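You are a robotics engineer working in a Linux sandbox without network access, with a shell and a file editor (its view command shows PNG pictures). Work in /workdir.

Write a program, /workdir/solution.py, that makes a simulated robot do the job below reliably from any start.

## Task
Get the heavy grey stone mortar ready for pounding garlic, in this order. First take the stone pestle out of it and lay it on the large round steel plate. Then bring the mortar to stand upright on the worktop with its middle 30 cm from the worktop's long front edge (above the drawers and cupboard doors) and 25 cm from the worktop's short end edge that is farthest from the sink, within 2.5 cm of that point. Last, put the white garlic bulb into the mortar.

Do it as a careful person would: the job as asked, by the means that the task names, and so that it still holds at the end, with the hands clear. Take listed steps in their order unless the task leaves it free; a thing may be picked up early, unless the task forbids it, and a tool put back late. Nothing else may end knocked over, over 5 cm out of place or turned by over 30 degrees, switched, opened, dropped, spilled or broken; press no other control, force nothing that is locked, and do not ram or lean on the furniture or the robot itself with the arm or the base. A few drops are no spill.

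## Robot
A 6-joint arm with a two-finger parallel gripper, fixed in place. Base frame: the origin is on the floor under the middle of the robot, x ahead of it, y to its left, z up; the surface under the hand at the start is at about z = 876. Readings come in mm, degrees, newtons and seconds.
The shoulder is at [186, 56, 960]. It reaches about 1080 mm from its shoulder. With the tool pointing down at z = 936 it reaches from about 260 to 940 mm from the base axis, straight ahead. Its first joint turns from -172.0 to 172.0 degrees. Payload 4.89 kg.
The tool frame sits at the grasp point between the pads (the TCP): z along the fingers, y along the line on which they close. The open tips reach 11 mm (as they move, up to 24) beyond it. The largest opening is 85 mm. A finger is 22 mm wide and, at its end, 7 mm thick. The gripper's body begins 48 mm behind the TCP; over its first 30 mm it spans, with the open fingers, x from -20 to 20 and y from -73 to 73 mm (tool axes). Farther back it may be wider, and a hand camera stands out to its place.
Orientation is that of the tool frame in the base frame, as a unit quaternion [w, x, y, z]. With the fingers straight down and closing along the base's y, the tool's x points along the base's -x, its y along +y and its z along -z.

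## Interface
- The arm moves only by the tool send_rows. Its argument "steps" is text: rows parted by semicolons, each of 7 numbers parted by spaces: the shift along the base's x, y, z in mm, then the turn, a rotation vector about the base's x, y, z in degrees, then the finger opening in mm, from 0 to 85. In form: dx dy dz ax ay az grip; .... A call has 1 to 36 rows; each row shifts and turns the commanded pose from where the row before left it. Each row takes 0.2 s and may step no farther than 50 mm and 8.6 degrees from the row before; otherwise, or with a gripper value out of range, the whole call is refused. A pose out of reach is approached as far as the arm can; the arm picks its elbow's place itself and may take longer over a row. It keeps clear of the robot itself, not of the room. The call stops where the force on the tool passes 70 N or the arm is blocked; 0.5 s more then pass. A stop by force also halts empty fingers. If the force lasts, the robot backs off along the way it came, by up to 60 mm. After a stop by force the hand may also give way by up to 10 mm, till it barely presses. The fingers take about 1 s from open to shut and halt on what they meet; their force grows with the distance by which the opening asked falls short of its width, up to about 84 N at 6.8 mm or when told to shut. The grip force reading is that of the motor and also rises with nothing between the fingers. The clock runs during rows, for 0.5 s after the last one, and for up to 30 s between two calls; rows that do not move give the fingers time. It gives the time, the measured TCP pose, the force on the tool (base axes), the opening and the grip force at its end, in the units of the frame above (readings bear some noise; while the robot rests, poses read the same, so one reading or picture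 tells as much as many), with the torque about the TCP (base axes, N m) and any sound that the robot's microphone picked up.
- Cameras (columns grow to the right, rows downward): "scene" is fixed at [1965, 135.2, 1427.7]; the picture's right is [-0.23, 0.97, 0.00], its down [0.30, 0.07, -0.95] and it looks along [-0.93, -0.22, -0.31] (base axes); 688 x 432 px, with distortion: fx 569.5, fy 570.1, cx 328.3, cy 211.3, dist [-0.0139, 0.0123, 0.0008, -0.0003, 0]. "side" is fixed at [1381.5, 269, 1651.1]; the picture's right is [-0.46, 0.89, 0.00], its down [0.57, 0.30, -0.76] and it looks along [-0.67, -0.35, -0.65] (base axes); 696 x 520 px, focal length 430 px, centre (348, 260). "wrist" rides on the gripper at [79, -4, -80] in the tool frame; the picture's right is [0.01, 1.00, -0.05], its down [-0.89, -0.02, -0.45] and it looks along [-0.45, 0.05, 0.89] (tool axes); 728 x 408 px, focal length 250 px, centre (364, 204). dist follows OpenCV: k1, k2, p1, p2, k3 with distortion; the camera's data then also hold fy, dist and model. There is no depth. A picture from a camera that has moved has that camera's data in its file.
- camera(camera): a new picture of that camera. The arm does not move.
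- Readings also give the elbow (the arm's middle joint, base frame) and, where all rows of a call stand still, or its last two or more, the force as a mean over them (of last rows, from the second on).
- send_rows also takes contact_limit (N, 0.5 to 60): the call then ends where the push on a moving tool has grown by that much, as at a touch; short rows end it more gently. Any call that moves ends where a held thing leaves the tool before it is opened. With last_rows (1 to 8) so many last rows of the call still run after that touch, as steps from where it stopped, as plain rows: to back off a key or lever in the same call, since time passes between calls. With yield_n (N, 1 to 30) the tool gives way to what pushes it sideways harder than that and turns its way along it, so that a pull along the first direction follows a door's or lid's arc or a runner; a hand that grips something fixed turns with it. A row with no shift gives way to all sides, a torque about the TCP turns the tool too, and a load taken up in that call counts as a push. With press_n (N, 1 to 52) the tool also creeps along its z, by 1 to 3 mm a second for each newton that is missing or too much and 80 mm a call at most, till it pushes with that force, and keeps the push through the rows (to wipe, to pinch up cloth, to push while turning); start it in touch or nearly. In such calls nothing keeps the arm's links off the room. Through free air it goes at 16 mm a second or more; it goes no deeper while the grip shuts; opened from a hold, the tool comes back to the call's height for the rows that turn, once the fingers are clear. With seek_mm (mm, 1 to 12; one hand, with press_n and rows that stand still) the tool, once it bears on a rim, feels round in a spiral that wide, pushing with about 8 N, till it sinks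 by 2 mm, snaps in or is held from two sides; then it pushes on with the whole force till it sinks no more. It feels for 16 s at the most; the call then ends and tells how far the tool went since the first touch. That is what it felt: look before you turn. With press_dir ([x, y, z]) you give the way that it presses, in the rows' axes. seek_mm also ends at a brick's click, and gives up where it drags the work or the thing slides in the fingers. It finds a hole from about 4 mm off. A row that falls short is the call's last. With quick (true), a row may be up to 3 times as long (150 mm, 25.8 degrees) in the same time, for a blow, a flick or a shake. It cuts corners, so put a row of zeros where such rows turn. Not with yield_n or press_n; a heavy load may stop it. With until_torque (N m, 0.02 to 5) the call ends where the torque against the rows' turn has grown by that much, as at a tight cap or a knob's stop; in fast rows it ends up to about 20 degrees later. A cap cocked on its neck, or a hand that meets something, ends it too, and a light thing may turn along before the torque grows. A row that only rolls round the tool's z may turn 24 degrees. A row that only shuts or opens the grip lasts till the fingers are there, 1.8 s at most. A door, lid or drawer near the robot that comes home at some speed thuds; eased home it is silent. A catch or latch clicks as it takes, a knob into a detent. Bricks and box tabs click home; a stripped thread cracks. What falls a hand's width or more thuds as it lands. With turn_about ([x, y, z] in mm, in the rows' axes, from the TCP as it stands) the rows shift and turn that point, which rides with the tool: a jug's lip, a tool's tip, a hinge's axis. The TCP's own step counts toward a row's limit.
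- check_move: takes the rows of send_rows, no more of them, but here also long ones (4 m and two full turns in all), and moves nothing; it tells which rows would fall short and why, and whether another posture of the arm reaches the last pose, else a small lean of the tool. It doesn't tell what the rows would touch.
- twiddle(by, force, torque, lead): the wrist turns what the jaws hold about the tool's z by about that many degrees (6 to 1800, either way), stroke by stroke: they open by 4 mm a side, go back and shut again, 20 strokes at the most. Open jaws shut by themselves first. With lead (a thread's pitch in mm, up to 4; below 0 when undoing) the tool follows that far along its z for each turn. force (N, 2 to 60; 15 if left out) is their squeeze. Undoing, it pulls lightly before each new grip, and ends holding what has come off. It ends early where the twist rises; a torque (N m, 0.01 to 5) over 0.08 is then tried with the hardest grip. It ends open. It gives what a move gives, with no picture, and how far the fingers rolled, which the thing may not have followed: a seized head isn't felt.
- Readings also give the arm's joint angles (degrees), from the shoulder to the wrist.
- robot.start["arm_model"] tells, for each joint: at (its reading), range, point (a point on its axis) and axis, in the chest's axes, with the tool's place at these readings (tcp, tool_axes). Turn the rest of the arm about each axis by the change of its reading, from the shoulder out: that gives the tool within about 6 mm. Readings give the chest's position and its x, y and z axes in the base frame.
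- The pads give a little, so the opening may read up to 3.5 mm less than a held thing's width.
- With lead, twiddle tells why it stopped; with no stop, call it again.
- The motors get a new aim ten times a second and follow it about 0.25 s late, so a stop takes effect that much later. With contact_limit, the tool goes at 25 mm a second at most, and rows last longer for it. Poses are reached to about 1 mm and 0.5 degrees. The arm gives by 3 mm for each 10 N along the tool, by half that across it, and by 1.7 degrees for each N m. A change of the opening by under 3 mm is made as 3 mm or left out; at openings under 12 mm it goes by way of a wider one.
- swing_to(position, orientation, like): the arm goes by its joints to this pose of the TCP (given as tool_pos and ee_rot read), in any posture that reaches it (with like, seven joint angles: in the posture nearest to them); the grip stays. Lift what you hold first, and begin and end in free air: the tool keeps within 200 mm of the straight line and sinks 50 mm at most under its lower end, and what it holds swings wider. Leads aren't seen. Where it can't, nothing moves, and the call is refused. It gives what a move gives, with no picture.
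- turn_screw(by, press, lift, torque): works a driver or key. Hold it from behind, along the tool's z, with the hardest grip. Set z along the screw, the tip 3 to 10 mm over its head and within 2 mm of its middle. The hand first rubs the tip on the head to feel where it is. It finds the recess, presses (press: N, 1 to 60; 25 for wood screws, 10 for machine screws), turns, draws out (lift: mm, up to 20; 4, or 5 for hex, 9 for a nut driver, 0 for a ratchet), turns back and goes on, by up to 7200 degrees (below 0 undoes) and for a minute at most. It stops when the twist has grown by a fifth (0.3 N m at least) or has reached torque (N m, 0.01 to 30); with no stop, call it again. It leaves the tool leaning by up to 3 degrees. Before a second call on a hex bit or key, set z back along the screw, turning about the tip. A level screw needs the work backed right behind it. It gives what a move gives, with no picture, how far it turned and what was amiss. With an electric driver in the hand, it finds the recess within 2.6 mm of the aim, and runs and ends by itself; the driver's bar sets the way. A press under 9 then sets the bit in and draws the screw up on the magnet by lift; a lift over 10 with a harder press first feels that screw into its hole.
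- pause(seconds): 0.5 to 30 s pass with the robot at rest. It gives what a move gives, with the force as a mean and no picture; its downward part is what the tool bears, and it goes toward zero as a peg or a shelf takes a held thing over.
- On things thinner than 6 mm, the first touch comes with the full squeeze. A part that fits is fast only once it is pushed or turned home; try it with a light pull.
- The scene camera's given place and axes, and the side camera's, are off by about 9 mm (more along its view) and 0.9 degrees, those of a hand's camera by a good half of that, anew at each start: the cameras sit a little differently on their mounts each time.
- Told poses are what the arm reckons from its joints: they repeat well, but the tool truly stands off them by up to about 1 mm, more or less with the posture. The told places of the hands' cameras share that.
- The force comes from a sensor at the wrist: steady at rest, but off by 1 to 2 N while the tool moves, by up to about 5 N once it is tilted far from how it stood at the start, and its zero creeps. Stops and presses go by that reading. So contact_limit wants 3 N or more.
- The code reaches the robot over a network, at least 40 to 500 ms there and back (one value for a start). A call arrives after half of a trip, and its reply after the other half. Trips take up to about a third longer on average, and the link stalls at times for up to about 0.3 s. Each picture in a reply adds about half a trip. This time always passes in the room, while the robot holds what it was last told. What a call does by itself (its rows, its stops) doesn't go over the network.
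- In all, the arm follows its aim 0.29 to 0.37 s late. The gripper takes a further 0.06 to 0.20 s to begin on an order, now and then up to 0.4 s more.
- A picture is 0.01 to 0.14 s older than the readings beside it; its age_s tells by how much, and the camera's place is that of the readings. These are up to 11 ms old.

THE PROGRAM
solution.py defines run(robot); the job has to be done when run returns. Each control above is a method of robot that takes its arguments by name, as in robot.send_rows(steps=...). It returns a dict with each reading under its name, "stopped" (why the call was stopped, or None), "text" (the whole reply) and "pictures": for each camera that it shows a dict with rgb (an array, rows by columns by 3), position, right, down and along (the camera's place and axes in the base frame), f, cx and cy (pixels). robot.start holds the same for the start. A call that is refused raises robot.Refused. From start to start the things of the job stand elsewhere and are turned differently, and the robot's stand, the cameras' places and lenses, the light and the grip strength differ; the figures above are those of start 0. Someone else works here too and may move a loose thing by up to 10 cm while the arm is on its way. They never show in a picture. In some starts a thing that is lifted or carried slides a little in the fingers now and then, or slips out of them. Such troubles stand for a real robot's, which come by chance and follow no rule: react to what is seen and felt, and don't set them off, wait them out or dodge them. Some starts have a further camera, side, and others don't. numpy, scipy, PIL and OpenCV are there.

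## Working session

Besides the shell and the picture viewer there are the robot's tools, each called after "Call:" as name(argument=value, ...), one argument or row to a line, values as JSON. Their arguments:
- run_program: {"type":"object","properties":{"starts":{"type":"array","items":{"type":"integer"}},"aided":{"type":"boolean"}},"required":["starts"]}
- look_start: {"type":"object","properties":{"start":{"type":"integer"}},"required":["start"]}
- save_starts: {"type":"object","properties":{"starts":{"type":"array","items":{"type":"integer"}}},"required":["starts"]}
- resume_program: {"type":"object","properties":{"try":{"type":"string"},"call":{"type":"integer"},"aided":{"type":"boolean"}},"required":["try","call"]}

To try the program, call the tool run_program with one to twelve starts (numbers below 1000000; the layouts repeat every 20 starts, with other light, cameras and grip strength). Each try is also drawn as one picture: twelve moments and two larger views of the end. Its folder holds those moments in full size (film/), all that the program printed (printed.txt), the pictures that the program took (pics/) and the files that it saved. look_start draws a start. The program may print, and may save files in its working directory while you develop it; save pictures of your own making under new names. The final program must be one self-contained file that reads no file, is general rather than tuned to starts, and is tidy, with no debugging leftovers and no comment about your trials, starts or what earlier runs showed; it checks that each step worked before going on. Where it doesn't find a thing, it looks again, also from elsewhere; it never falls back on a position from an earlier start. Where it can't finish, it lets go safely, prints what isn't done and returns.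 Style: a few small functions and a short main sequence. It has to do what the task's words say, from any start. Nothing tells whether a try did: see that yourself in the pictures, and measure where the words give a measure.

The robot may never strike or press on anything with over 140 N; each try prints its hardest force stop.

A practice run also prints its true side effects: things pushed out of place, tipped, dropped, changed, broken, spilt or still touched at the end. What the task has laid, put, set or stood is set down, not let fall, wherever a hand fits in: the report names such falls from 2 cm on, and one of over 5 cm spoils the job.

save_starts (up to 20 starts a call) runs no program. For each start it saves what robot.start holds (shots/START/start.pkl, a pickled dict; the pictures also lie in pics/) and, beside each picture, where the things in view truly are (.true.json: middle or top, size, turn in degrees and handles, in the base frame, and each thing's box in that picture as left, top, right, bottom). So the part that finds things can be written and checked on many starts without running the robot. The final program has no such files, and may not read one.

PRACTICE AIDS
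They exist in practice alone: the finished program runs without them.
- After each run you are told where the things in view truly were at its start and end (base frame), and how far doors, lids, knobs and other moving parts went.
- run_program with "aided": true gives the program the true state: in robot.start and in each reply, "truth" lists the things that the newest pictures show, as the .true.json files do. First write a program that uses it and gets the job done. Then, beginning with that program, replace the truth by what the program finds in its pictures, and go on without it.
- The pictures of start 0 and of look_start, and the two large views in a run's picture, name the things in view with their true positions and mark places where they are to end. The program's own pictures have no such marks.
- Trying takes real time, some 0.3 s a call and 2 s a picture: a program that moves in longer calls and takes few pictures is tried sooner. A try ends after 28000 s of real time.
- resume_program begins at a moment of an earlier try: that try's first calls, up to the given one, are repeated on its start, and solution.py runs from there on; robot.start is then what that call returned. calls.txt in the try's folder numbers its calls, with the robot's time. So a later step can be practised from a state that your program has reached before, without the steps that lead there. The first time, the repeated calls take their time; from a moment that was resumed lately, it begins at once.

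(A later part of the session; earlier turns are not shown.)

```bash
cd /workdir && wc -l src/*.py && cat src/a_geom.py src/b_view.py src/c_scan.py src/d_find.py
```

```text
   92 src/a_geom.py
  121 src/b_view.py
   50 src/c_scan.py
  115 src/d_find.py
   92 src/e_arm.py
  118 src/f_top.py
  183 src/g_hand.py
   90 src/h_main.py
  861 total
"""Lay the pestle on the plate, stand the mortar on its spot, and put the garlic into it.

All things are found with the hand camera, by stereo from small moves of the arm.
Lengths are in mm, angles in degrees, forces in N. A pose is (TCP position, tool axes as columns).
"""
import contextlib
import itertools
from collections import namedtuple

import cv2
import numpy as np
from scipy import ndimage
from scipy.optimize import least_squares
from scipy.spatial import cKDTree
from scipy.spatial.transform import Rotation

# The worktop's frame: x is the distance from its end edge, -y that from its front edge, z the height above it.
GOAL = np.array([250.0, -300.0, 0.0])
FIRST_LOOK = np.array([530.0, -100.0, 876.0])  # in the base frame: ahead of the robot, about worktop high
EDGE_ROUNDING = 6
CELL, MAP_CELLS, MAP_CORNER = 5, 260, np.array([-150, -1100])

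# Outlines as (radius, height) about each thing's own axis.
MORTAR_OUTLINE = ((0, 23), (31, 23), (46, 43), (49, 60), (50, 88), (56, 92), (64, 89), (65, 60), (58, 30), (45, 0))
PESTLE_OUTLINE = ((0, -75), (13, -72), (19, -62), (20, -50), (14, 0), (13, 35), (13, 69), (9, 75), (0, 76))
GARLIC_OUTLINE = ((15, 0), (28, 12), (27, 20), (20, 29), (10, 38), (4, 44), (2, 50))
MORTAR_HEIGHT, MORTAR_FLOOR, MORTAR_WALL = 90, 23, 56
PLATE_HEIGHT, PLATE_RADIUS = 20, 110

ARM_ROOT = np.array([60.0, 0.0, 960.0])
OPEN = 85
LOOK_HEIGHT = 340
TRIES = 10

UP = np.array([0.0, 0.0, 1.0])
FLAT = np.array([1.0, 1.0, 0.0])
POINTING_DOWN = np.diag([-1.0, 1.0, -1.0])
INVERSE_WARP = cv2.INTER_LINEAR | cv2.WARP_INVERSE_MAP
RANDOM = np.random.default_rng(0)

Pose = namedtuple("Pose", "at axes")
Thing = namedtuple("Thing", "at axis")
Grasp = namedtuple("Grasp", "pose rest cost")  # rest: the tool's pose relative to the thing once it is set down
Kind = namedtuple("Kind", "name find outline grasps opening widths hover touch gentle", defaults=[None] * 7)


class Setback(Exception):
    """A step did not work out and may be tried again."""


# ---------------------------------------------------------------- geometry

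def unit(vector):
    return vector / np.linalg.norm(vector)


def heading(angle):
    return np.array([np.cos(np.radians(angle)), np.sin(np.radians(angle)), 0.0])


def bearing(vector):
    return np.degrees(np.arctan2(vector[1], vector[0]))


def apart(points, point):
    """Horizontal distance."""
    return np.linalg.norm((points - point)[..., :2], axis=-1)


def turn(rotation_vector):
    return Rotation.from_rotvec(rotation_vector, degrees=True).as_matrix()


def swing(start, end):
    """The rotation vector that turns one pose into another."""
    return Rotation.from_matrix(end.axes @ start.axes.T).as_rotvec(degrees=True)


def shifted(pose, by):
    return Pose(pose.at + by, pose.axes)


def attitude(yaw, lean=0, toward=0):
    """Tool axes: pointing down, turned by yaw, then with the wrist leant toward a bearing."""
    return turn(lean * heading(toward + 90)) @ turn(yaw * UP) @ POINTING_DOWN


def tip_reach(gap):
    """How far the fingertips reach beyond the TCP at this opening."""
    return 24 - 13 * (abs(gap) / OPEN) ** 2.5


# ---------------------------------------------------------------- pictures

def texture(gray, scale=2.5):
    """Fine detail with its contrast evened out."""
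    detail = cv2.GaussianBlur(gray, (0, 0), 0.7) - cv2.GaussianBlur(gray, (0, 0), scale)
    return detail / np.sqrt(cv2.GaussianBlur(detail * detail, (0, 0), scale) + 1)


class View:
    """A picture of the hand camera, with the camera's place and a mask of what the hand hides."""

    def __init__(self, picture, arm):
        self.rgb = np.asarray(picture["rgb"], np.float32)
        self.gray = self.rgb.mean(axis=2)
        f, cx, cy = picture["f"], picture["cx"] - 0.5, picture["cy"] - 0.5
        self.lens = np.array([[f, 0, cx], [0, f, cy], [0, 0, 1]])
        self.told_axes = np.array([picture["right"], picture["down"], picture["along"]]) @ arm.frame.axes
        self.told_centre = arm.local(picture["position"])
        self.remount(arm.mount)
        self.clear = self.past_hand(arm.pose, arm.gap)

    def remount(self, mount):
        """Correct the camera's told place by a turn and a shift in its own axes."""
        self.matrix = self.lens @ turn(mount[:3]) @ self.told_axes
        self.centre = self.told_centre + mount[3:] @ self.told_axes

    def past_hand(self, pose, gap):
        hidden = np.zeros(self.gray.shape, np.uint8)
        tip, half = tip_reach(gap), gap / 2
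        finger = ((half, tip), (half + 8, tip), (half + 16, -20), (half, -20))
        links = ((half, -12), (half + 28, -22), (73, -55), (10, -60))
        palm = ((0, -48), (40, -48), (40, -75), (0, -75))
        for part, side in itertools.product((finger, links, palm), (-1, 1)):
            corners = np.array([(x, side * y, z) for y, z in part for x in (-14, 14)])
            pixels = self.project(pose.at + corners @ pose.axes.T)
            cv2.fillConvexPoly(hidden, cv2.convexHull(pixels.astype(np.int32)), 1)
        return 1 - cv2.dilate(hidden, np.ones((21, 21))).astype(np.float32)

    def project(self, points):
        seen = (points - self.centre) @ self.matrix.T
        return seen[..., :2] / seen[..., 2:]

    def rays(self, pixels):
        return np.insert(pixels, 2, 1, axis=-1) @ np.linalg.inv(self.matrix).T

    def on_level(self, pixels, z):
        rays = self.rays(pixels)
        return self.centre + rays * (z - self.centre[2]) / rays[..., 2:]

    def flatten(self, image, origin, column_step, row_step, size):
        """The image as it lies on a plane, and the mask of where that plane is in view."""
        warp = self.matrix @ np.column_stack([column_step, row_step, origin - self.centre])
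        flat, clear = (cv2.warpPerspective(layer, warp, size, flags=INVERSE_WARP)
                       for layer in (image, self.clear))
        rows, columns = np.ogrid[:size[1], :size[0]]
        return flat, (clear > 0.99) & (warp[2, 0] * columns + warp[2, 1] * rows + warp[2, 2] > 0)


def match_worktop(first, second, middle, step=1.5, size=400, patch=36, slack=22):
    """Pixel pairs at which two views show the same bit of the worktop's grain."""
    across, along = step * heading(0), step * heading(90)
    origin = middle - size / 2 * (across + along)
    (a, seen_a), (b, seen_b) = (v.flatten(v.gray, origin, across, along, (size, size)) for v in (first, second))
    a, b, pairs = texture(a, 4), texture(b, 4), []
    for row, column in itertools.product(range(slack, size - patch - slack, 24), repeat=2):
        box = np.s_[row:row + patch, column:column + patch]
        if seen_a[box].all() and seen_b[box].all():
            around = b[row - slack:row + patch + slack, column - slack:column + patch + slack]
            _, likeness, _, found = cv2.minMaxLoc(cv2.matchTemplate(around, a[box], cv2.TM_CCOEFF_NORMED))
            if likeness > 0.3:
                here = origin + (column + patch / 2) * across + (row + patch / 2) * along
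                there = here + (found[0] - slack) * across + (found[1] - slack) * along
                pairs.append((first.project(here), second.project(there)))
    return np.reshape(pairs, (-1, 2, 2))


def calibrate(views, middle):
    """The camera's mounting error and the worktop's height that make the views agree."""
    matches = [(a, b, match_worktop(a, b, middle)) for a, b in itertools.combinations(views, 2)]

    def mismatch(guess):
        for view in views:
            view.remount(guess[:6])
        gaps = [a.on_level(pairs[:, 0], guess[6]) - b.on_level(pairs[:, 1], guess[6]) for a, b, pairs in matches]
        return np.r_[np.concatenate(gaps)[:, :2].ravel(), guess[:3], guess[3:6] / 8]

    guess = np.r_[np.zeros(6), middle[2]]
    for tolerance in (5, 1):
        guess = least_squares(mismatch, guess, loss="cauchy", f_scale=tolerance).x
    if np.sum(np.abs(mismatch(guess)) < 1.5) < 150:
        raise Setback("the worktop's surface was not found")
    return guess[:6], guess[6]


def edge_profile(view, start, outward, length, reach, step, brighter):
    """Length of visible edge on each line parallel to the one that runs clockwise from start."""
    out, along = heading(outward), heading(outward - 90)
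    size = (int(2 * reach / step) + 1, int(length / 4))
    flat, seen = view.flatten(np.log(view.rgb + 15), start - reach * out, step * out, 4 * along, size)
    change = ndimage.gaussian_filter1d(cv2.blur(flat, (1, 7)), 1.2, axis=1, order=1)
    rise = change.mean(axis=2)
    tint = np.linalg.norm(change - rise[..., None], axis=2)
    contrast = np.maximum(rise, 0) / 0.15 if brighter else np.hypot(rise, 2 * tint) / 0.05
    seen = cv2.erode(seen.astype(np.uint8), np.ones((9, 9)))
    return 4 * (contrast ** 2 / (1 + contrast ** 2) * seen).sum(axis=0)


def find_edge(views, start, outwards, length, reach, step, brighter=True):
    """The straight edge that the views agree on: a point on it and its outward bearing."""
    best = (0, None, None)
    for outward in outwards:
        profiles = np.array([edge_profile(v, start, outward, length, reach, step, brighter) for v in views])
        profiles = np.maximum(profiles - ndimage.median_filter(profiles, (1, 21)), 0)
        support = ndimage.gaussian_filter1d(np.sqrt(profiles).mean(axis=0) ** 2, 1)
        if support.max() > best[0]:
            best = (support.max(), start + (support.argmax() * step - reach) * heading(outward), outward)
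    if best[0] < 25:
        raise Setback("an edge of the worktop was not found")
    return best[1:]




def stereo(view, others):
    """The point that each pixel of the view shows; NaN where the other views don't confirm one."""
    def window(image):
        return cv2.blur(image, (7, 7))

    step = 1 / (view.lens[0, 0] * np.linalg.norm(others[0].centre - view.centre))
    nearness = np.arange(1 / 1200, 1 / 70, step)[:110]
    own = texture(view.gray) * view.clear
    energy = window(own * own)
    likeness = np.zeros((len(nearness), *own.shape), np.float32)
    for other in others:
        grain = texture(other.gray) * other.clear
        far = other.matrix @ np.linalg.inv(view.matrix)
        parallax = np.outer(other.matrix @ (view.centre - other.centre), UP)
        for layer, near in zip(likeness, nearness):
            moved = cv2.warpPerspective(grain, far + near * parallax, own.shape[::-1], flags=INVERSE_WARP)
            layer += window(moved * own) / np.sqrt(energy * window(moved * moved) + 0.01) / len(others)
    best = likeness[1:-1].argmax(axis=0) + 1
    before, peak, after = (np.take_along_axis(likeness, (best + k)[None], 0)[0] for k in (-1, 0, 1))
    level = best + np.clip((before - after) / (2 * (before - 2 * peak + after) - 1e-6), -0.5, 0.5)
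    sure = np.where((peak > 0.55) & (view.clear > 0), 16 * level, 0).astype(np.int16)
    sure = cv2.filterSpeckles(sure, 0, 120, 10)[0] > 0
    pixels = np.dstack(np.indices(own.shape)[::-1])
    return view.centre + view.rays(pixels) / np.where(sure, nearness[0] + step * level, np.nan)[..., None]


class Scan:
    """Surface points, marked where they look like speckled stone, and where smooth and pale."""

    def __init__(self, view, points):
        seen, level = ~np.isnan(points[..., 2]), np.abs(points[..., 2]) < 10
        if level.sum() < 500:
            raise Setback("the worktop is not in view")
        scale = view.centre[2] / (view.centre[2] - np.median(points[level, 2]))
        points = view.centre + scale * (points - view.centre)
        self.view, self.heights, self.points = view, points[..., 2], points[seen]
        colour = cv2.blur(view.rgb, (3, 3)) / np.median(view.rgb[level] + 1, axis=0)
        grey = colour.min(axis=2) > 0.6 * colour.max(axis=2)
        bright = grey & (colour.mean(axis=2) > 1.2)
        grain = cv2.blur(np.sqrt(np.abs(cv2.cornerMinEigenVal(np.log(view.gray + 10), 5))), (3, 3))
        grainy = grain > 1.3 * np.median(grain[level])
        smooth = cv2.dilate(cv2.erode((bright & ~grainy).astype(np.uint8), np.ones((5, 5))), np.ones((15, 15)))
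        self.speckled, self.pale = (grey & grainy)[seen], (bright & (smooth > 0))[seen]

    def sees_past(self, points):
        columns, rows = self.view.project(points).T
        behind = ndimage.map_coordinates(self.heights, (rows, columns), order=0, cval=np.nan)
        return (behind < points[:, 2] - 18) & (points[:, 2] < self.view.centre[2] - 30)


# ---------------------------------------------------------------- finding things in a scan

def cells(points):
    index = np.clip(np.round((points[..., :2] - MAP_CORNER) / CELL), 0, MAP_CELLS - 1).astype(int)
    return index[..., 0], index[..., 1]


def disc(radius, hole=0):
    steps = CELL * np.arange(-int(radius / CELL), int(radius / CELL) + 1)
    distance = np.hypot(steps[:, None], steps)
    return ((hole <= distance) & (distance <= radius)).astype(np.uint8)


def between(points, low, high):
    return points[(low < points[..., 2]) & (points[..., 2] < high)]


def thinned(points, spacing):
    return points[np.unique(points // spacing @ [1, 1e3, 1e6], return_index=True)[1]]


def ring_cover(points, radius):
    """For each map cell, the share of the circle about it that the points cover."""
    hit = np.zeros((MAP_CELLS, MAP_CELLS), np.float32)
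    hit[cells(points)] = 1
    ring = disc(radius + CELL, radius - CELL)
    return cv2.filter2D(hit, -1, ring / ring.sum())


def places(mask):
    return np.insert(MAP_CORNER + CELL * np.argwhere(mask), 2, 0, axis=1).astype(float)


def misfit(points, outline, origin, axis=UP):
    """Distance of the points from the surface that an outline sweeps round an axis."""
    along = (points - origin) @ axis
    flat = np.linalg.norm(points - origin - along[:, None] * axis, axis=1) + 1j * along
    corners = np.array(outline) @ [1, 1j]
    sides, offset = np.diff(corners), flat[:, None] - corners[:-1]
    return np.abs(offset - sides * np.clip((offset / sides).real, 0, 1)).min(axis=1)


def refine(residuals, guess):
    return least_squares(residuals, guess, loss="cauchy", f_scale=3, max_nfev=25).x


def best_fit(points, outline, guesses, enough, upright=True):
    """Refine the likeliest guesses. Points on the surface count for a fit, points just off it against it."""
    def around(thing):
        return points[tree.query_ball_point(thing.at, np.hypot(*np.max(outline, axis=0)) + 25)]

    def likeness(thing):
        gaps = misfit(around(thing), outline, *thing)
        return np.sum(1.5 * np.exp(-(gaps / 5) ** 2) - 0.5 * (gaps < 25))

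    def refined(thing):
        def changed(x):
            return Thing(thing.at + x[:3] * FLAT, UP) if upright else Thing(thing.at + x[:3], unit(thing.axis + x[3:] / 50))
        near = around(thing)
        near = near[misfit(near, outline, *thing) < 15]
        return changed(refine(lambda x: np.r_[misfit(near, outline, *changed(x)), x / 20], np.zeros(6)))

    points = thinned(points, 4)
    tree = cKDTree(points)
    best = max(map(refined, sorted(guesses, key=likeness)[-8:]), key=likeness, default=None)
    DBG['s']=best and likeness(best)
    return best if best and likeness(best) > enough else None


def find_plate(scan):
    rim = between(scan.points, PLATE_HEIGHT - 8, PLATE_HEIGHT + 12)
    dark = scan.points[~scan.pale & ~scan.speckled]
    cover = ring_cover(rim, PLATE_RADIUS) - ring_cover(rim, PLATE_RADIUS + 30) - ring_cover(dark, PLATE_RADIUS - 35)
    DBG['s']=cover.max()*100
    if cover.max() < 0.35:
        return None
    guess = places(cover == cover.max())[0]
    rim = thinned(rim[np.abs(apart(rim, guess) - PLATE_RADIUS) < 14], 3)
    return Thing(refine(lambda middle: apart(rim, middle) - PLATE_RADIUS, guess) * FLAT, UP)


def find_mortar(scan):
    stone = between(scan.points[scan.speckled], 14, MORTAR_HEIGHT + 16)
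    cover = ring_cover(between(stone, MORTAR_HEIGHT - 16, np.inf), MORTAR_WALL)
    guesses = places(cover > max(0.25, 0.7 * cover.max()))
    return best_fit(stone, MORTAR_OUTLINE, [Thing(foot, UP) for foot in guesses], 300)


def find_garlic(scan):
    white = between(scan.points[scan.pale], 10, 75)
    feet = places(ring_cover(between(white, 10, 48), 20) > 0.5)
    return best_fit(white, GARLIC_OUTLINE, [Thing(foot + lift * UP, UP) for foot in feet for lift in (-2, 5, 12)], 120)


def fit_pestle(stone, camera, enough):
    tree, guesses = cKDTree(thinned(stone, 4)), []
    for point in RANDOM.permutation(np.tile(tree.data, (3, 1)))[:1500]:
        other = tree.data[RANDOM.choice(tree.query_ball_point(point, 140))]
        if np.linalg.norm(other - point) > 40:
            axis = unit(other - point)
            middle = (point + other) / 2 + 11 * unit(point - camera) + RANDOM.uniform(-25, 25) * axis
            guesses += [Thing(middle, axis), Thing(middle, -axis)]
    return best_fit(stone, PESTLE_OUTLINE, guesses, enough, upright=False)


def find_pestle(scan):
    """The pestle's middle, and its axis from the head to the handle. In the mortar, less of it shows."""
    stone, mortar = between(scan.points[scan.speckled], 14, 200), find_mortar(scan)
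    if mortar is None:
        return fit_pestle(stone, scan.view.centre, 200)
    stone = stone[misfit(stone, MORTAR_OUTLINE, mortar.at) > 8]
    return (fit_pestle(stone[apart(stone, mortar.at) < 35 + stone[:, 2] / 3], scan.view.centre, 130)
            or fit_pestle(stone, scan.view.centre, 200))
```

```bash
cd /workdir && cat src/e_arm.py src/f_top.py src/g_hand.py src/h_main.py; cat build.sh; cat devtail.py; cat show.sh
```

```text
# ---------------------------------------------------------------- the arm

class Arm:
    """Moves and looks, in a frame that the survey fixes to the worktop."""

    def __init__(self, robot):
        self.robot, self.reply, self.grip = robot, robot.start, OPEN
        self.frame, self.mount = Pose(FIRST_LOOK - GOAL, np.eye(3)), np.zeros(6)

    def local(self, point):
        return (point - self.frame.at) @ self.frame.axes

    @property
    def root(self):
        return self.local(ARM_ROOT)

    @property
    def pose(self):
        axes = Rotation.from_quat(np.roll(self.reply["ee_rot"], -1)).as_matrix()
        return Pose(self.local(self.reply["tool_pos"]), self.frame.axes.T @ axes)

    @property
    def gap(self):
        return self.reply["finger_gap"]

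    def wrist(self, at, along):
        """The stretch from shoulder to wrist, and the tool's x when the last joint is at zero."""
        centre = at - 242 * along - self.root
        side = heading(bearing(centre) + np.degrees(np.arccos(min(1, 134 / np.hypot(*centre[:2])))))
        inward = unit(np.cross(side, along))
        return np.linalg.norm(centre + 100 * inward - 134 * side), inward

    def roll(self, pose):
        return -bearing(self.wrist(pose.at, pose.axes[:, 2])[1] @ pose.axes)

    def strain(self, pose):
        """How far a pose lies beyond what the arm reaches with ease."""
        stretch = self.wrist(pose.at, pose.axes[:, 2])[0]
        return max(0, stretch - 785, 240 - stretch) + max(0, abs(self.roll(pose)) - 150)

    def way(self, start, end, steps):
        """Poses from start to end, over which the last joint turns evenly and so stays in its range."""
        poses = []
        for at, along, roll in zip(np.linspace(start.at, end.at, steps + 1),
                                   map(unit, np.linspace(start.axes[:, 2], end.axes[:, 2], steps + 1)),
                                   np.linspace(self.roll(start), self.roll(end), steps + 1)):
            x = turn(roll * along) @ self.wrist(at, along)[1]
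            poses.append(Pose(at, np.column_stack([x, np.cross(along, x), along])))
        return poses

    def rows(self, start, end, pace):
        for steps in itertools.count(int(np.linalg.norm(end.at - start.at) / pace) + 1):
            poses = self.way(start, end, steps)
            rows = np.array([(b.at - a.at, swing(a, b)) for a, b in zip(poses, poses[1:])])
            if np.linalg.norm(rows[:, 1], axis=1).max() < 7.5 or steps > 200:
                return list((rows @ self.frame.axes.T).reshape(-1, 6))

    def send(self, rows, **options):
        """Returns whether the rows ended at a touch that was asked for."""
        for first in range(0, len(rows), 36):
            steps = "; ".join(" ".join(f"{x:.3f}" for x in (*row, self.grip)) for row in rows[first:first + 36])
            self.reply = self.robot.send_rows(steps=steps, **options)
            stopped = self.reply["stopped"]
            if stopped and "as much as was asked" in stopped:
                return True
            if stopped or "out of reach" in self.reply["text"]:
                raise Setback(stopped or "a pose was out of reach")
        return False

    def move(self, *poses, pace=45, **options):
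        legs = zip((self.pose, *poses), poses)
        return self.send([row for start, end in legs for row in self.rows(start, end, pace)], **options)

    def shift(self, by, **options):
        return self.move(shifted(self.pose, by), **options)

    def set_grip(self, opening, wait=2):
        self.grip = min(opening, OPEN)
        self.send([np.zeros(6)] * (1 + wait))

    def view_from(self, pose):
        self.move(pose)
        return View(self.robot.camera(camera="wrist")["pictures"]["wrist"], self)

    def scan_from(self, pose, baseline):
        roomy = unit((self.root - pose.at) * FLAT) + 2 * UP
        steps = [np.copysign(baseline, axis @ roomy) * axis for axis in pose.axes.T[:2]]
        others = [self.view_from(shifted(pose, step)) for step in steps]
        view = self.view_from(pose)
        return Scan(view, stereo(view, others))


# ---------------------------------------------------------------- what is known of the worktop

class Worktop:
    """A height map from all scans, and where the things were last."""

    def __init__(self, arm):
        self.arm, self.wall = arm, None
        self.heights = np.full((MAP_CELLS, MAP_CELLS), np.nan, np.float32)
        self.last_place, self.fresh_scans = {}, []

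    def scan_from(self, pose, baseline):
        """Scan and update the map, on which a thing stays until the camera sees through its place."""
        scan = self.arm.scan_from(pose, baseline)
        raised = self.heights > 25
        summits = places(raised) + self.heights[raised, None] * UP
        self.heights[cells(summits[scan.sees_past(summits)])] = np.nan
        points = scan.points[np.linalg.norm(scan.points - scan.view.centre, axis=1) < 150 + 11 * baseline]
        points = between(points, -20, 400)
        tops = np.full_like(self.heights, np.nan)
        np.fmax.at(tops, cells(points), points[:, 2])
        self.heights = np.where(raised | np.isnan(tops), np.fmax(self.heights, tops), tops)
        return scan

    def forget(self, thing, outline):
        """Take a thing off the map."""
        radii, heights = np.transpose(outline)
        ends = [cells(thing.at + height * thing.axis)[::-1] for height in (heights.min(), heights.max())]
        cv2.line(self.heights, *np.array(ends).tolist(), 0, int(2 * (radii.max() + 15) / CELL))

    def obstacles(self):
        """Heights of what stands on the worktop. A sizeable patch that was never seen counts as occupied."""
        unseen = ndimage.binary_opening(np.isnan(self.heights), disc(25))
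        heights = cv2.filterSpeckles(np.fmax(self.heights, 0).astype(np.int16), 0, 12, 25)[0]
        heights[unseen] = 100
        (end, _), (back, front) = cells(np.array([[15, self.wall + 25], [15, -20]]))
        heights[:end] = heights[:, :back] = heights[:, front:] = 0
        return heights

    def easiest(self, choices, gap):
        """Of (choice, cost, poses) the choice whose poses are easy to reach and leave room around the hand."""
        heights = self.obstacles()
        feet, tops = places(heights > 30), heights[heights > 30, None] * UP
        tree = cKDTree(np.concatenate([feet + share * tops for share in (1, 0.8, 0.6, 0.4)]))
        half = [(0, gap / 2 + 3, 5, 12), (0, gap / 2 + 12, -25, 16), (0, 50, -63, 23), (79, 20, -92, 28)]
        balls = np.r_[half, np.multiply(half, (1, -1, 1, 1)), [(0, 0, -110, 42), (0, 0, -180, 45), (0, 0, -250, 60)]]

        def trouble(pose):
            centres = pose.at + balls[:, :3] @ pose.axes.T
            room = np.min(np.minimum(tree.query(centres)[0], centres[:, 1] - self.wall) - balls[:, 3])
            return 4 * self.arm.strain(pose) + max(0, 30 - room) ** 2 / 10

        return min(choices, key=lambda c: c[1] + max(map(trouble, c[2])) + RANDOM.uniform(0, 2))[0]

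    def lookout(self, spot):
        """A pose high above all things from which the camera sees a spot."""
        def cramped(pose):
            return self.arm.strain(pose) + max(0, 330 - apart(pose.at, self.arm.root), self.wall + 150 - pose.at[1])

        toward = bearing(self.arm.root - spot) + RANDOM.uniform(-15, 15)
        return min((Pose(spot * FLAT + (25 + 6.7 * lean) * heading(toward) + LOOK_HEIGHT * UP,
                         attitude(toward + 180, lean, toward)) for lean in sorted(range(-20, 41, 5), key=abs)), key=cramped)

    def rise(self):
        if self.arm.pose.at[2] < LOOK_HEIGHT - 50:
            self.arm.move(self.lookout(self.arm.pose.at))

    def overlook(self, spot):
        for seen, scan in self.fresh_scans:
            if apart(seen, spot) < 40:
                return scan
        self.rise()
        self.fresh_scans.append((spot, self.scan_from(self.lookout(spot), 44)))
        return self.fresh_scans[-1][1]

    def locate(self, kind):
        """Look where the thing was last, then all over the worktop. A sighting counts when seen from right over it."""
        spots = [np.array([x, y, 0]) for x in (120, 400, 680) for y in np.linspace(-150, self.wall + 150, 3)]
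        spots.sort(key=lambda spot: apart(spot, self.arm.root))
        for spot in ([self.last_place[kind]] if kind in self.last_place else []) + spots:
            for _ in range(3):
                thing = kind.find(self.overlook(spot))
                if thing is None:
                    break
                if apart(thing.at, spot) < 60:
                    self.last_place[kind] = thing.at
                    return thing
                spot = thing.at
        raise Setback(f"the {kind.name} was not found")

    def route(self, start, end, radius):
        """Points from start to end that keep off things and edges, each at the height of what lies below it."""
        heights = self.obstacles()
        below, room = cv2.dilate(heights, disc(radius)), CELL * ndimage.distance_transform_edt(heights < 30)

        def path(via):
            points = np.concatenate([np.linspace(a, b, int(apart(a, b) / 16) + 4) for a, b in ((start, via), (via, end))])
            points[:, 2] = below[cells(points)]
            return points

        def cost(points):
            x, y, z = points.T
            overlap = np.maximum(0, radius - room[cells(points)])
            brink = np.maximum(0, 150 - np.minimum.reduce([x, -y, y - self.wall]))
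            return np.sum(1 + (overlap / 20) ** 2 + (brink / 35) ** 2 + 50 * (z > 140))

        farthest = max(apart(start, self.arm.root), apart(end, self.arm.root), 650)
        vias = [np.array([x, y, 0]) for x in range(110, 520, 30) for y in range(-150, int(self.wall) + 150, -30)]
        vias = [via for via in vias if 330 < apart(via, self.arm.root) < farthest]
        return min(map(path, vias + [(start + end) / 2]), key=cost)

    def free_spot(self, near):
        """A clear place to put something aside."""
        below = cv2.dilate(self.obstacles(), disc(105))
        spots = [np.array([x, y, 0]) for x in range(100, 500, 20) for y in range(-100, int(self.wall) + 150, -20)]
        return min((spot for spot in spots if apart(spot, GOAL) > 160),
                   key=lambda spot: apart(spot, near) + apart(spot, self.arm.root) / 2 + 50 * max(15, below[cells(spot)]))


# ---------------------------------------------------------------- taking, carrying, setting down

def pestle_grasps(pestle):
    """A leaning pestle is taken by its upper end, a lying one by its middle."""
    def axes(axis, slant, roll, flip):
        across = turn(roll * axis) @ unit(np.cross(UP, axis))
        along = -turn(-slant * across) @ axis
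        return np.column_stack([flip * np.cross(across, along), flip * across, along])

    leaning = abs(pestle.axis[2]) > 0.4
    axis = -pestle.axis if pestle.axis[2] < -0.4 else pestle.axis
    for slant, roll, flip in itertools.product(range(40, 141, 10), range(-180, 180, 15) if leaning else [0], (1, -1)):
        grip = axes(axis, slant, roll, flip)
        lean = np.degrees(np.arccos(min(1, -grip[2, 2])))
        if lean < 48 and flip * (slant - 90) <= 10:
            if leaning:
                at = pestle.at + 38 * axis - 8 * grip[:, 2]
            else:
                at = (pestle.at + 5 * axis) * FLAT + (27 if pestle.at[2] < 30 else pestle.at[2] + 10) * UP
            rest = axes(unit(heading(0) + 0.06 * leaning * UP), slant, 0, flip)
            cost = 0.4 * lean + 0.5 * leaning * abs(slant - 50)
            yield Grasp(Pose(at, grip), Pose(rest @ grip.T @ (at - pestle.at), rest), cost)


def mortar_grasps(mortar):
    """By the wall, one finger inside. The fingers lean as the wall does, or farther where the reach needs it."""
    for side, camera, lean in itertools.product(range(0, 360, 15), (-90, 90), (10, 15, 20, 25)):
        offset = MORTAR_WALL * heading(side) + 60 * UP
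        yield Grasp(Pose(mortar.at + offset, attitude(side + camera, lean, side)),
                    Pose(offset, attitude(side + camera, 10, side)), 2 * lean)


def garlic_grasps(garlic):
    for yaw, lean in itertools.product(range(0, 360, 15), (0, -15, 15, -30, 30)):
        yield Grasp(Pose(garlic.at * FLAT + 31 * UP, attitude(yaw, lean, yaw)), Pose(31 * UP, attitude(yaw)), 2 * abs(lean))


PLATE = Kind("plate", find_plate)
PESTLE = Kind("pestle", find_pestle, PESTLE_OUTLINE, pestle_grasps, opening=60, widths=(18, 44), hover=90, touch=4)
MORTAR = Kind("mortar", find_mortar, MORTAR_OUTLINE, mortar_grasps, opening=58, widths=(8, 32), hover=68, touch=14)
GARLIC = Kind("garlic", find_garlic, GARLIC_OUTLINE, garlic_grasps, opening=OPEN, widths=(34, 68), hover=95, touch=4,
              gentle=True)


class Hand:
    """Takes one thing at a time and keeps track of how it sits in the fingers."""

    def __init__(self, arm, worktop):
        self.arm, self.worktop = arm, worktop
        self.kind = self.held = self.rest = None

    def holding(self):
        return self.kind and self.kind.widths[0] < self.arm.gap < self.kind.widths[1] and self.arm.reply["finger_force"] > 4

    def check_hold(self):
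        if not self.holding():
            raise Setback(f"the {self.kind.name} is not in the fingers")

    def held_place(self):
        return self.arm.pose.at + self.arm.pose.axes @ self.held.at

    def approach(self, kind, thing):
        """Hover over the thing, look once more, and return the grasp on it as it lies now."""
        def hover(pose):
            return shifted(pose, -kind.hover * pose.axes[:, 2])

        arm, worktop = self.arm, self.worktop
        worktop.forget(thing, kind.outline)
        pose = worktop.easiest([(g.pose, g.cost + abs(arm.roll(g.pose)) / 20 + apart(g.pose.at, arm.root) / 10,
                                 (g.pose, hover(g.pose), shifted(g.pose, 100 * UP))) for g in kind.grasps(thing)], kind.opening)
        worktop.rise()
        arm.grip = kind.opening
        arm.move(worktop.lookout(thing.at))
        now = kind.find(worktop.scan_from(hover(pose), 22))
        if now is None or apart(now.at, thing.at) > 18 or abs(now.axis @ thing.axis) < 0.95:
            raise Setback(f"the {kind.name} is not where it was")
        worktop.forget(now, kind.outline)
        return now, min(kind.grasps(now), key=lambda g: np.linalg.norm(swing(pose, g.pose)))

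    def reach_down(self, pose):
        """A grasp close to the surface gets its height from where the fingertips feel that surface."""
        arm = self.arm
        if arm.move(pose, pace=8, contact_limit=7) and np.linalg.norm(arm.pose.at - pose.at) > 8:
            raise Setback("the fingers met something on their way down")
        if pose.at[2] < 40:
            if not arm.shift(-32 * UP, pace=3, contact_limit=4):
                raise Setback("the fingers did not feel the worktop")
            at, axes = arm.pose
            arm.move(shifted(pose, (at[2] + tip_reach(arm.gap) * axes[2, 2] - 11 * abs(axes[2, 0])) * UP))

    def shut(self, kind):
        if not kind.gentle:
            return self.arm.set_grip(0, wait=3)
        for opening in range(kind.widths[1] - 5, kind.widths[0] - 5, -3):
            self.arm.set_grip(opening, wait=0)
            if self.arm.reply["finger_force"] > 19:
                break

    def take(self, kind, thing):
        arm = self.arm
        self.worktop.fresh_scans.clear()
        thing, grasp = self.approach(kind, thing)
        self.reach_down(grasp.pose)
        self.kind, self.rest = kind, grasp.rest
        self.held = Thing(-grasp.rest.at @ grasp.rest.axes, thing.axis @ grasp.pose.axes)
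        self.shut(kind)
        self.check_hold()
        arm.shift(20 * UP, pace=7)
        self.check_hold()

    def overhang(self, axes):
        """How far the held thing reaches below and beside its own origin."""
        radii, heights = np.transpose(self.kind.outline)
        rise = (axes @ self.held.axis)[2]
        run = np.sqrt(max(0, 1 - rise ** 2))
        return np.max(radii * run - heights * rise), np.max(radii + np.abs(heights) * run)

    def carry(self, target):
        """Carry the held thing over the target, a little above whatever is below it."""
        arm = self.arm
        ends = [Pose(target + spin @ self.rest.at, spin @ self.rest.axes) for spin in turn(np.outer(range(0, 360, 10), UP))]
        end = self.worktop.easiest([(p, np.linalg.norm(swing(arm.pose, p)) / 20 + abs(arm.roll(p) - arm.roll(arm.pose)) / 20,
                                     (shifted(p, 20 * UP), shifted(p, 110 * UP))) for p in ends], arm.gap + 20)
        points = self.worktop.route(self.held_place(), target, self.overhang(end.axes)[1] + 30)
        below = np.minimum(points[:, 2], 105)
        ramps = below - 16 * np.abs(np.subtract.outer(range(len(points)), range(len(points))))
        points[:, 2] = ramps.max(axis=1) + 40
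        arm.move(*[Pose(point + self.overhang(axes)[0] * UP - axes @ self.held.at, axes)
                   for point, (_, axes) in zip(points, arm.way(arm.pose, end, len(points) - 1))], pace=26)
        self.check_hold()

    def aim_at(self, kind):
        """Look again at what the held thing is to go on, and centre the held thing over it."""
        for height in (130, 220):
            pose = shifted(self.arm.pose, max(0, height - self.arm.pose.at[2]) * UP)
            thing = kind.find(self.arm.scan_from(pose, 25))
            if thing and apart(thing.at, self.held_place()) < 150:
                self.worktop.last_place[kind] = thing.at
                self.arm.shift((thing.at - self.held_place()) * FLAT, pace=20)
                return thing
        raise Setback(f"the {kind.name} is not where it was")

    def set_down(self, height):
        """Lower the held thing until a second push gets it no lower, then let go."""
        arm = self.arm
        lowest = shifted(arm.pose, (height - 25 - self.held_place()[2]) * UP)
        for _ in range(6):
            before = arm.pose.at[2]
            self.check_hold()
            if not arm.move(lowest, pace=3.5, contact_limit=self.kind.touch):
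                raise Setback(f"nothing bears the {self.kind.name}")
            if before - arm.pose.at[2] < 5:
                break
        self.release()

    def release(self):
        arm = self.arm
        self.worktop.last_place[self.kind] = self.held_place()
        if arm.gap > 5:
            arm.set_grip(arm.gap + (8 if self.kind.gentle else 24))
        self.kind = None
        self.back_off()

    def back_off(self):
        if self.arm.pose.at[2] < 170:
            self.arm.shift(75 * UP, pace=15)
        self.arm.grip = OPEN

    def put_aside(self):
        self.carry(self.worktop.free_spot(self.held_place()))
        self.set_down(self.overhang(self.arm.pose.axes)[0])

    def get_clear(self):
        """Empty the hand without dropping anything, and draw it back."""
        self.worktop.fresh_scans.clear()
        for way_out in (self.put_aside, lambda: self.set_down(0)):
            if self.holding():
                with contextlib.suppress(Setback, self.arm.robot.Refused):
                    way_out()
        with contextlib.suppress(Setback, self.arm.robot.Refused):
            self.release() if self.kind else self.back_off()


# ---------------------------------------------------------------- the job
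# Each step looks first and returns True if its result holds; otherwise it works toward it and is called again.

def find_corner(hand, worktop):
    """Calibrate the camera and fix the frame to the worktop's corner, until two rounds agree."""
    arm, middle = hand.arm, GOAL + RANDOM.uniform(-30, 30, 3) * FLAT
    views = [arm.view_from(Pose(middle + offset, attitude(*angles))) for offset, angles in (
        ((-90, 50, 360), (0, 20, 0)), ((-70, 80, 300), (70, 20, 90)), ((-60, 80, 300), (10, 12, 0)),
        ((-90, 170, 300), (-70, 15, -60)), ((-80, -100, 320), (-70, 0, 0)))]
    arm.mount, middle[2] = calibrate(views, middle)
    front, outward = find_edge(views, middle + (-280, 250, 0), np.arange(36, 146, 2), 700, 400, 4)
    front, outward = find_edge(views, front, outward + np.arange(-2, 2.1, 0.2), 700, 30, 1.5)
    end, _ = find_edge(views, front - 900 * heading(outward), [outward + 90], 900, 300, 1.5, brighter=False)
    corner, axes = end + (900 + EDGE_ROUNDING) * heading(outward), turn((outward - 90) * UP)
    arm.frame = Pose(arm.frame.at + arm.frame.axes @ corner, arm.frame.axes @ axes)
    return np.linalg.norm(corner + axes @ GOAL - GOAL) < 8


def find_wall(hand, worktop):
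    middle = np.array([200, -500, LOOK_HEIGHT]) + RANDOM.uniform(-30, 30, 3) * FLAT
    views = [hand.arm.view_from(Pose(middle, attitude(yaw, 15, 70))) for yaw in (-20, 5)]
    worktop.wall = find_edge(views, np.array([600, -850, 0]), [-90], 600, 250, 3)[0][1]
    return True


def lay_pestle(hand, worktop):
    plate = worktop.locate(PLATE)
    if PESTLE not in worktop.last_place:
        worktop.last_place[PESTLE] = worktop.locate(MORTAR).at
    pestle = worktop.locate(PESTLE)
    ends = pestle.at + np.outer((-70, 70), pestle.axis)
    if apart(ends, plate.at).max() < PLATE_RADIUS - 5 and ends[:, 2].max() < 45:
        return True
    hand.take(PESTLE, pestle)
    worktop.forget(plate, ((PLATE_RADIUS - 30, 0),))
    hand.carry(plate.at + 25 * UP)
    hand.aim_at(PLATE)
    hand.set_down(25)


def stand_mortar(hand, worktop, tolerance=10):
    garlic = find_garlic(worktop.overlook(GOAL))
    if garlic and apart(garlic.at, GOAL) < 100:
        hand.take(GARLIC, garlic)
        return hand.put_aside()
    mortar = worktop.locate(MORTAR)
    if apart(mortar.at, GOAL) < tolerance:
        return True
    hand.take(MORTAR, mortar)
    hand.carry(GOAL)
    hand.set_down(0)


def put_garlic(hand, worktop):
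    if not stand_mortar(hand, worktop, tolerance=19):
        return False
    mortar = worktop.locate(MORTAR)
    scan = worktop.overlook(mortar.at)
    inside = between(scan.points[apart(scan.points, mortar.at) < 28], 0, MORTAR_HEIGHT)
    if np.sum(inside[:, 2] > MORTAR_FLOOR + 16) > 40 + len(inside) / 3:
        return True
    hand.take(GARLIC, worktop.locate(GARLIC))
    hand.carry(mortar.at + MORTAR_HEIGHT * UP)
    if apart(hand.aim_at(MORTAR).at, GOAL) > 25:
        raise Setback("the mortar has left its spot")
    hand.set_down(MORTAR_FLOOR)


def attempt(step, hand, worktop):
    try:
        return step(hand, worktop)
    except (Setback, hand.arm.robot.Refused) as setback:
        print(f"Setback: {setback}")
        hand.get_clear()


def run(robot):
    arm = Arm(robot)
    worktop = Worktop(arm)
    hand = Hand(arm, worktop)
    to_do = [(find_corner, "finding the worktop's edges"), (find_wall, "finding the wall"),
             (lay_pestle, "pestle onto the plate"),
             (stand_mortar, "mortar onto its spot"), (put_garlic, "garlic into the mortar"),
             (lay_pestle, "last look at the pestle")]
    while to_do and any(attempt(to_do[0][0], hand, worktop) for _ in range(TRIES)):
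        to_do.pop(0)
    hand.get_clear()
    print("Not done: " + "; ".join(name for _, name in to_do) if to_do else "Done.")
#!/bin/bash
cd /workdir
if [ "$1" = final ]; then cat src/[a-h]_*.py | grep -v 'DBG\[' > solution.py; else cat src/[a-h]_*.py devtail.py > solution.py; fi
python -c "import solution" && wc -l solution.py


# ---- development wrapper
import pickle, traceback, time as _time
np.set_printoptions(precision=1, suppress=True, linewidth=200)
DBG = {}; OUT = []; SC = []; CUR = {}
def P(*a): OUT.append(' '.join(map(str, a)))
_send = Arm.send
def send(self, rows, **o):
    CUR['arm'] = self
    try: return _send(self, rows, **o)
    finally:
        r = self.reply; who = [f.name for f in traceback.extract_stack()[:-1] if f.name not in ('move', 'shift', '<listcomp>', 'wrapped')][-1]
        P('  ', who, 't', r['time'], 'n', len(rows), self.pose.at, 'lean %.0f' % np.degrees(np.arccos(min(1, -self.pose.axes[2, 2]))), 'J6', r['joint angles'][-1], 'str %.0f' % self.wrist(self.pose.at, self.pose.axes[:, 2])[0], 'F', r['ft_force'], 'gap', r['finger_gap'], r['finger_force'], (r['stopped'] or '')[:60], r.get('heard', ''))
Arm.send = send
_scan = Arm.scan_from
def scan_from(self, pose, b):
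    s = _scan(self, pose, b); s.n = len(SC) - 1; SC[-1].update(t=self.reply['time'], frame=tuple(self.frame))
    return s
_stereo = stereo
def stereo(v, o):
    p = _stereo(v, o); SC.append(dict(rgb=v.rgb.astype(np.uint8), P=p.astype(np.float16), centre=v.centre, matrix=v.matrix)); return p
Arm.scan_from = scan_from
def logged(k):
    def wrapped(s):
        r = k.find(s); P('FIND', k.name, 'scan', s.n, None if r is None else (r.at, r.axis * 100), 'score', np.round(DBG.get('s') or 0)); return r
    return k._replace(find=wrapped)
PLATE, PESTLE, MORTAR, GARLIC = map(logged, (PLATE, PESTLE, MORTAR, GARLIC))
_route = Worktop.route
def route(self, a, b, r):
    p = _route(self, a, b, r)
    im = cv2.applyColorMap(np.clip((self.obstacles() + 20) * 1.6, 0, 255).astype(np.uint8), cv2.COLORMAP_TURBO); im[np.isnan(self.heights)] //= 2
    im[cells(p)] = 255; cv2.imwrite('route%03d.png' % self.arm.reply['time'], im); P('ROUTE', p[::4, 2].round()); return p
Worktop.route = route
_attempt = attempt
def attempt(step, hand, worktop):
    P('STEP', step.__name__); r = _attempt(step, hand, worktop); a = hand.arm
    if step in (find_corner, find_wall): P('SURVEY', r, 'goal', a.frame.at + a.frame.axes @ GOAL, 'yaw %.1f' % bearing(a.frame.axes[:, 0]), 'wall', worktop.wall, a.mount)
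    return r
_run = run; _print = print
def print(*a): P('PRINT', *a); _print(*a)
def run(robot):
    try: _run(robot)
    finally:
        a = CUR['arm']; _print('goal', a.frame.at + a.frame.axes @ GOAL, 't', a.reply['time'])
        open('out.txt', 'w').write('\n'.join(OUT) + '\n'); pickle.dump(SC, open('scans.pkl', 'wb')); OUT.clear(); SC.clear()
#!/bin/bash
# show.sh dir [pattern]
grep -v view_from $1/out.txt | grep -E "${2:-.}" | sed -e 's/array//g' -e 's/  */ /g' -e 's/, (\[ 0., 0., 100.\])//' -e 's/stopped in row//' -e 's/the force on the tool changed.*/touch/' -e 's/[][(),]//g' -e 's/  */ /g' | cut -c1-150
```

```bash
cd /workdir && ./show.sh runs/020_start17 | head -50; ls runs/020_start17 runs/020_start17/film; cat runs/020_start17/printed.txt; ls runs | tail -30
```

```text
STEP find_corner
SURVEY False goal 526.8 -63.9 876.9 yaw 0.4 wall None -0.2 -0.1 0. -0.5 0.2 2.6
STEP find_corner
SURVEY True goal 526.3 -63.7 876.9 yaw 0.4 wall None -0.3 -0.1 0. -0.5 0.4 2.6
STEP find_wall
SURVEY True goal 526.3 -63.7 876.9 yaw 0.4 wall -966.0 -0.3 -0.1 0. -0.5 0.4 2.6
STEP lay_pestle
FIND plate scan 0 534. -118.3 0. score 40.0
FIND plate scan 1 535.1 -120.7 0. score 98.0
FIND mortar scan 0 None score 0
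FIND mortar scan 2 None score 84.0
FIND mortar scan 3 None score 0
FIND mortar scan 4 128.1 -811.5 0. score 1181.0
FIND mortar scan 5 128.5 -811.7 0. score 1174.0
FIND pestle scan 5 141.7 -775.9 91.4 17.3 48.5 85.7 score 352.0
 approach t 77.2 n 2 129. -754. 339.9 lean 0 J6 -6.0 str 713 F 0.5 -0.3 0.7 gap 60.5 0.0 
FIND pestle scan 6 140.9 -777.3 91.6 16.7 50. 85. score 494.0
 reach_down t 88.9 n 12 142.8 -756. 130.4 lean 41 J6 -97.5 str 445 F -1.8 -2.0 1.5 gap 60.5 0.0 
 set_grip t 91.0 n 4 142.9 -756. 129.5 lean 41 J6 -97.9 str 445 F -1.4 -2.4 1.5 gap 26.8 24.8 
 take t 92.3 n 3 143.3 -755.9 150.5 lean 41 J6 -97.8 str 456 F -1.4 -2.7 -2.5 gap 28.8 1.6 
PRINT Setback: the pestle is not in the fingers
 set_grip t 94.0 n 3 142.8 -756. 150. lean 41 J6 -97.8 str 456 F -1.5 -1.9 0.4 gap 52.8 0.6 
 back_off t 95.9 n 6 142.9 -756.2 225.5 lean 41 J6 -97.8 str 496 F -1.2 -2.2 0.7 gap 52.8 0.1 
STEP lay_pestle
 rise t 99.2 n 13 127.3 -737.1 339.6 lean 0 J6 -17.6 str 701 F -0.3 -0.9 0.5 gap 85.2 0.0 
FIND plate scan 7 538.5 -119.3 0. score 96.0
FIND pestle scan 8 137.4 -789.4 81.5 28.8 68.4 67. score 424.0
 approach t 118.5 n 1 127.4 -766.8 341.2 lean 0 J6 -6.0 str 721 F 0.0 -0.1 0.4 gap 60.5 0.2 
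FIND pestle scan 9 136.3 -790.7 81.4 29.1 68.7 66.6 score 457.0
 reach_down t 129.7 n 12 143.4 -760.5 113.4 lean 44 J6 -94.8 str 404 F -2.1 -1.5 2.2 gap 60.5 0.0 
 set_grip t 132.0 n 4 143.4 -760.5 113.5 lean 44 J6 -94.9 str 404 F -1.3 -2.0 4.1 gap 28.5 24.8 
 take t 133.3 n 3 143. -760.9 133.2 lean 44 J6 -94.8 str 412 F -1.6 -2.3 -1.9 gap 28.5 22.1 
ROUTE 116. 110. 110. 78. 78. 73. 38. 29. 29. 29. 11. 16. 32. 38. 38. 38.
 carry t 148.2 n 67 531.3 -76.4 107.7 lean 37 J6 -86.9 str 705 F -2.0 -1.6 -1.9 gap 26.5 23.4 
FIND plate scan 10 537. -115.5 0. score 61.0
 aim_at t 152.9 n 1 529.4 -74. 129.9 lean 37 J6 -86.7 str 711 F -1.7 -1.2 -2.1 gap 26.5 23.4 
 set_down t 156.1 n 35 529.9 -73.5 92.8 lean 37 J6 -86.7 str 700 F -2.2 -1.0 -1.7 gap 26.5 23.9 13: touch
 set_down t 157.3 n 25 529.9 -73.4 90.5 lean 37 J6 -86.7 str 700 F -2.0 -0.6 -2.4 gap 26.5 23.9 3: touch
 set_grip t 159.0 n 3 529. -73.6 90.2 lean 37 J6 -86.7 str 699 F -1.7 -1.0 1.4 gap 50.8 0.2 
 back_off t 160.9 n 6 529.2 -73.5 165.4 lean 37 J6 -86.7 str 724 F -1.8 -0.6 1.3 gap 50.8 0.0 
STEP lay_pestle
 rise t 164.4 n 14 470. -77.1 340.2 lean 5 J6 -2.7 str 752 F 0.6 -0.8 0.0 gap 85.2 0.1 
FIND plate scan 11 538.6 -116.5 0. score 95.0
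FIND pestle scan 11 540. -113.8 18.6 -25.2 96.7 -2.7 score 449.0
STEP stand_mortar
FIND mortar scan 13 129.9 -829.6 0. score 1568.0
 approach t 186.8 n 4 124. -805.3 340.4 lean 0 J6 3.9 str 743 F 0.3 0.1 -0.1 gap 58.5 0.0 
FIND mortar scan 14 131.1 -827.9 0. score 901.0
 reach_down t 194.9 n 9 77.3 -814. 60.6 lean 10 J6 27.0 str 549 F 0.2 -0.8 1.5 gap 58.5 0.0 
 set_grip t 197.0 n 4 77.3 -814.1 60.9 lean 10 J6 27.1 str 549 F 0.0 -0.7 1.6 gap 19.5 24.6 
runs/020_start17:
calls.txt
film
film.png
out.txt
pics
printed.txt
route133.png
route198.png
route266.png
scans.pkl
solution.py

runs/020_start17/film:
00_0s.png
01_18s.png
02_40s.png
03_57s.png
04_77s.png
05_94s.png
06_118s.png
07_149s.png
08_175s.png
09_206s.png
10_258s.png
11_300s.png
Setback: the pestle is not in the fingers
Done.
goal [526.3 -63.7 876.9] t 300.3
007_start1
008_start7
009_start14
010_start1
011_start7
012_start13
013_start1
014_start7
015_start13
016_start0
017_start0
018_start0
019_start1
019_start10
019_start3
019_start4
019_start7
019_start8
020_start11
020_start12
020_start13
020_start15
020_start16
020_start17
020_start18
020_start19
020_start2
020_start5
020_start6
020_start9
```

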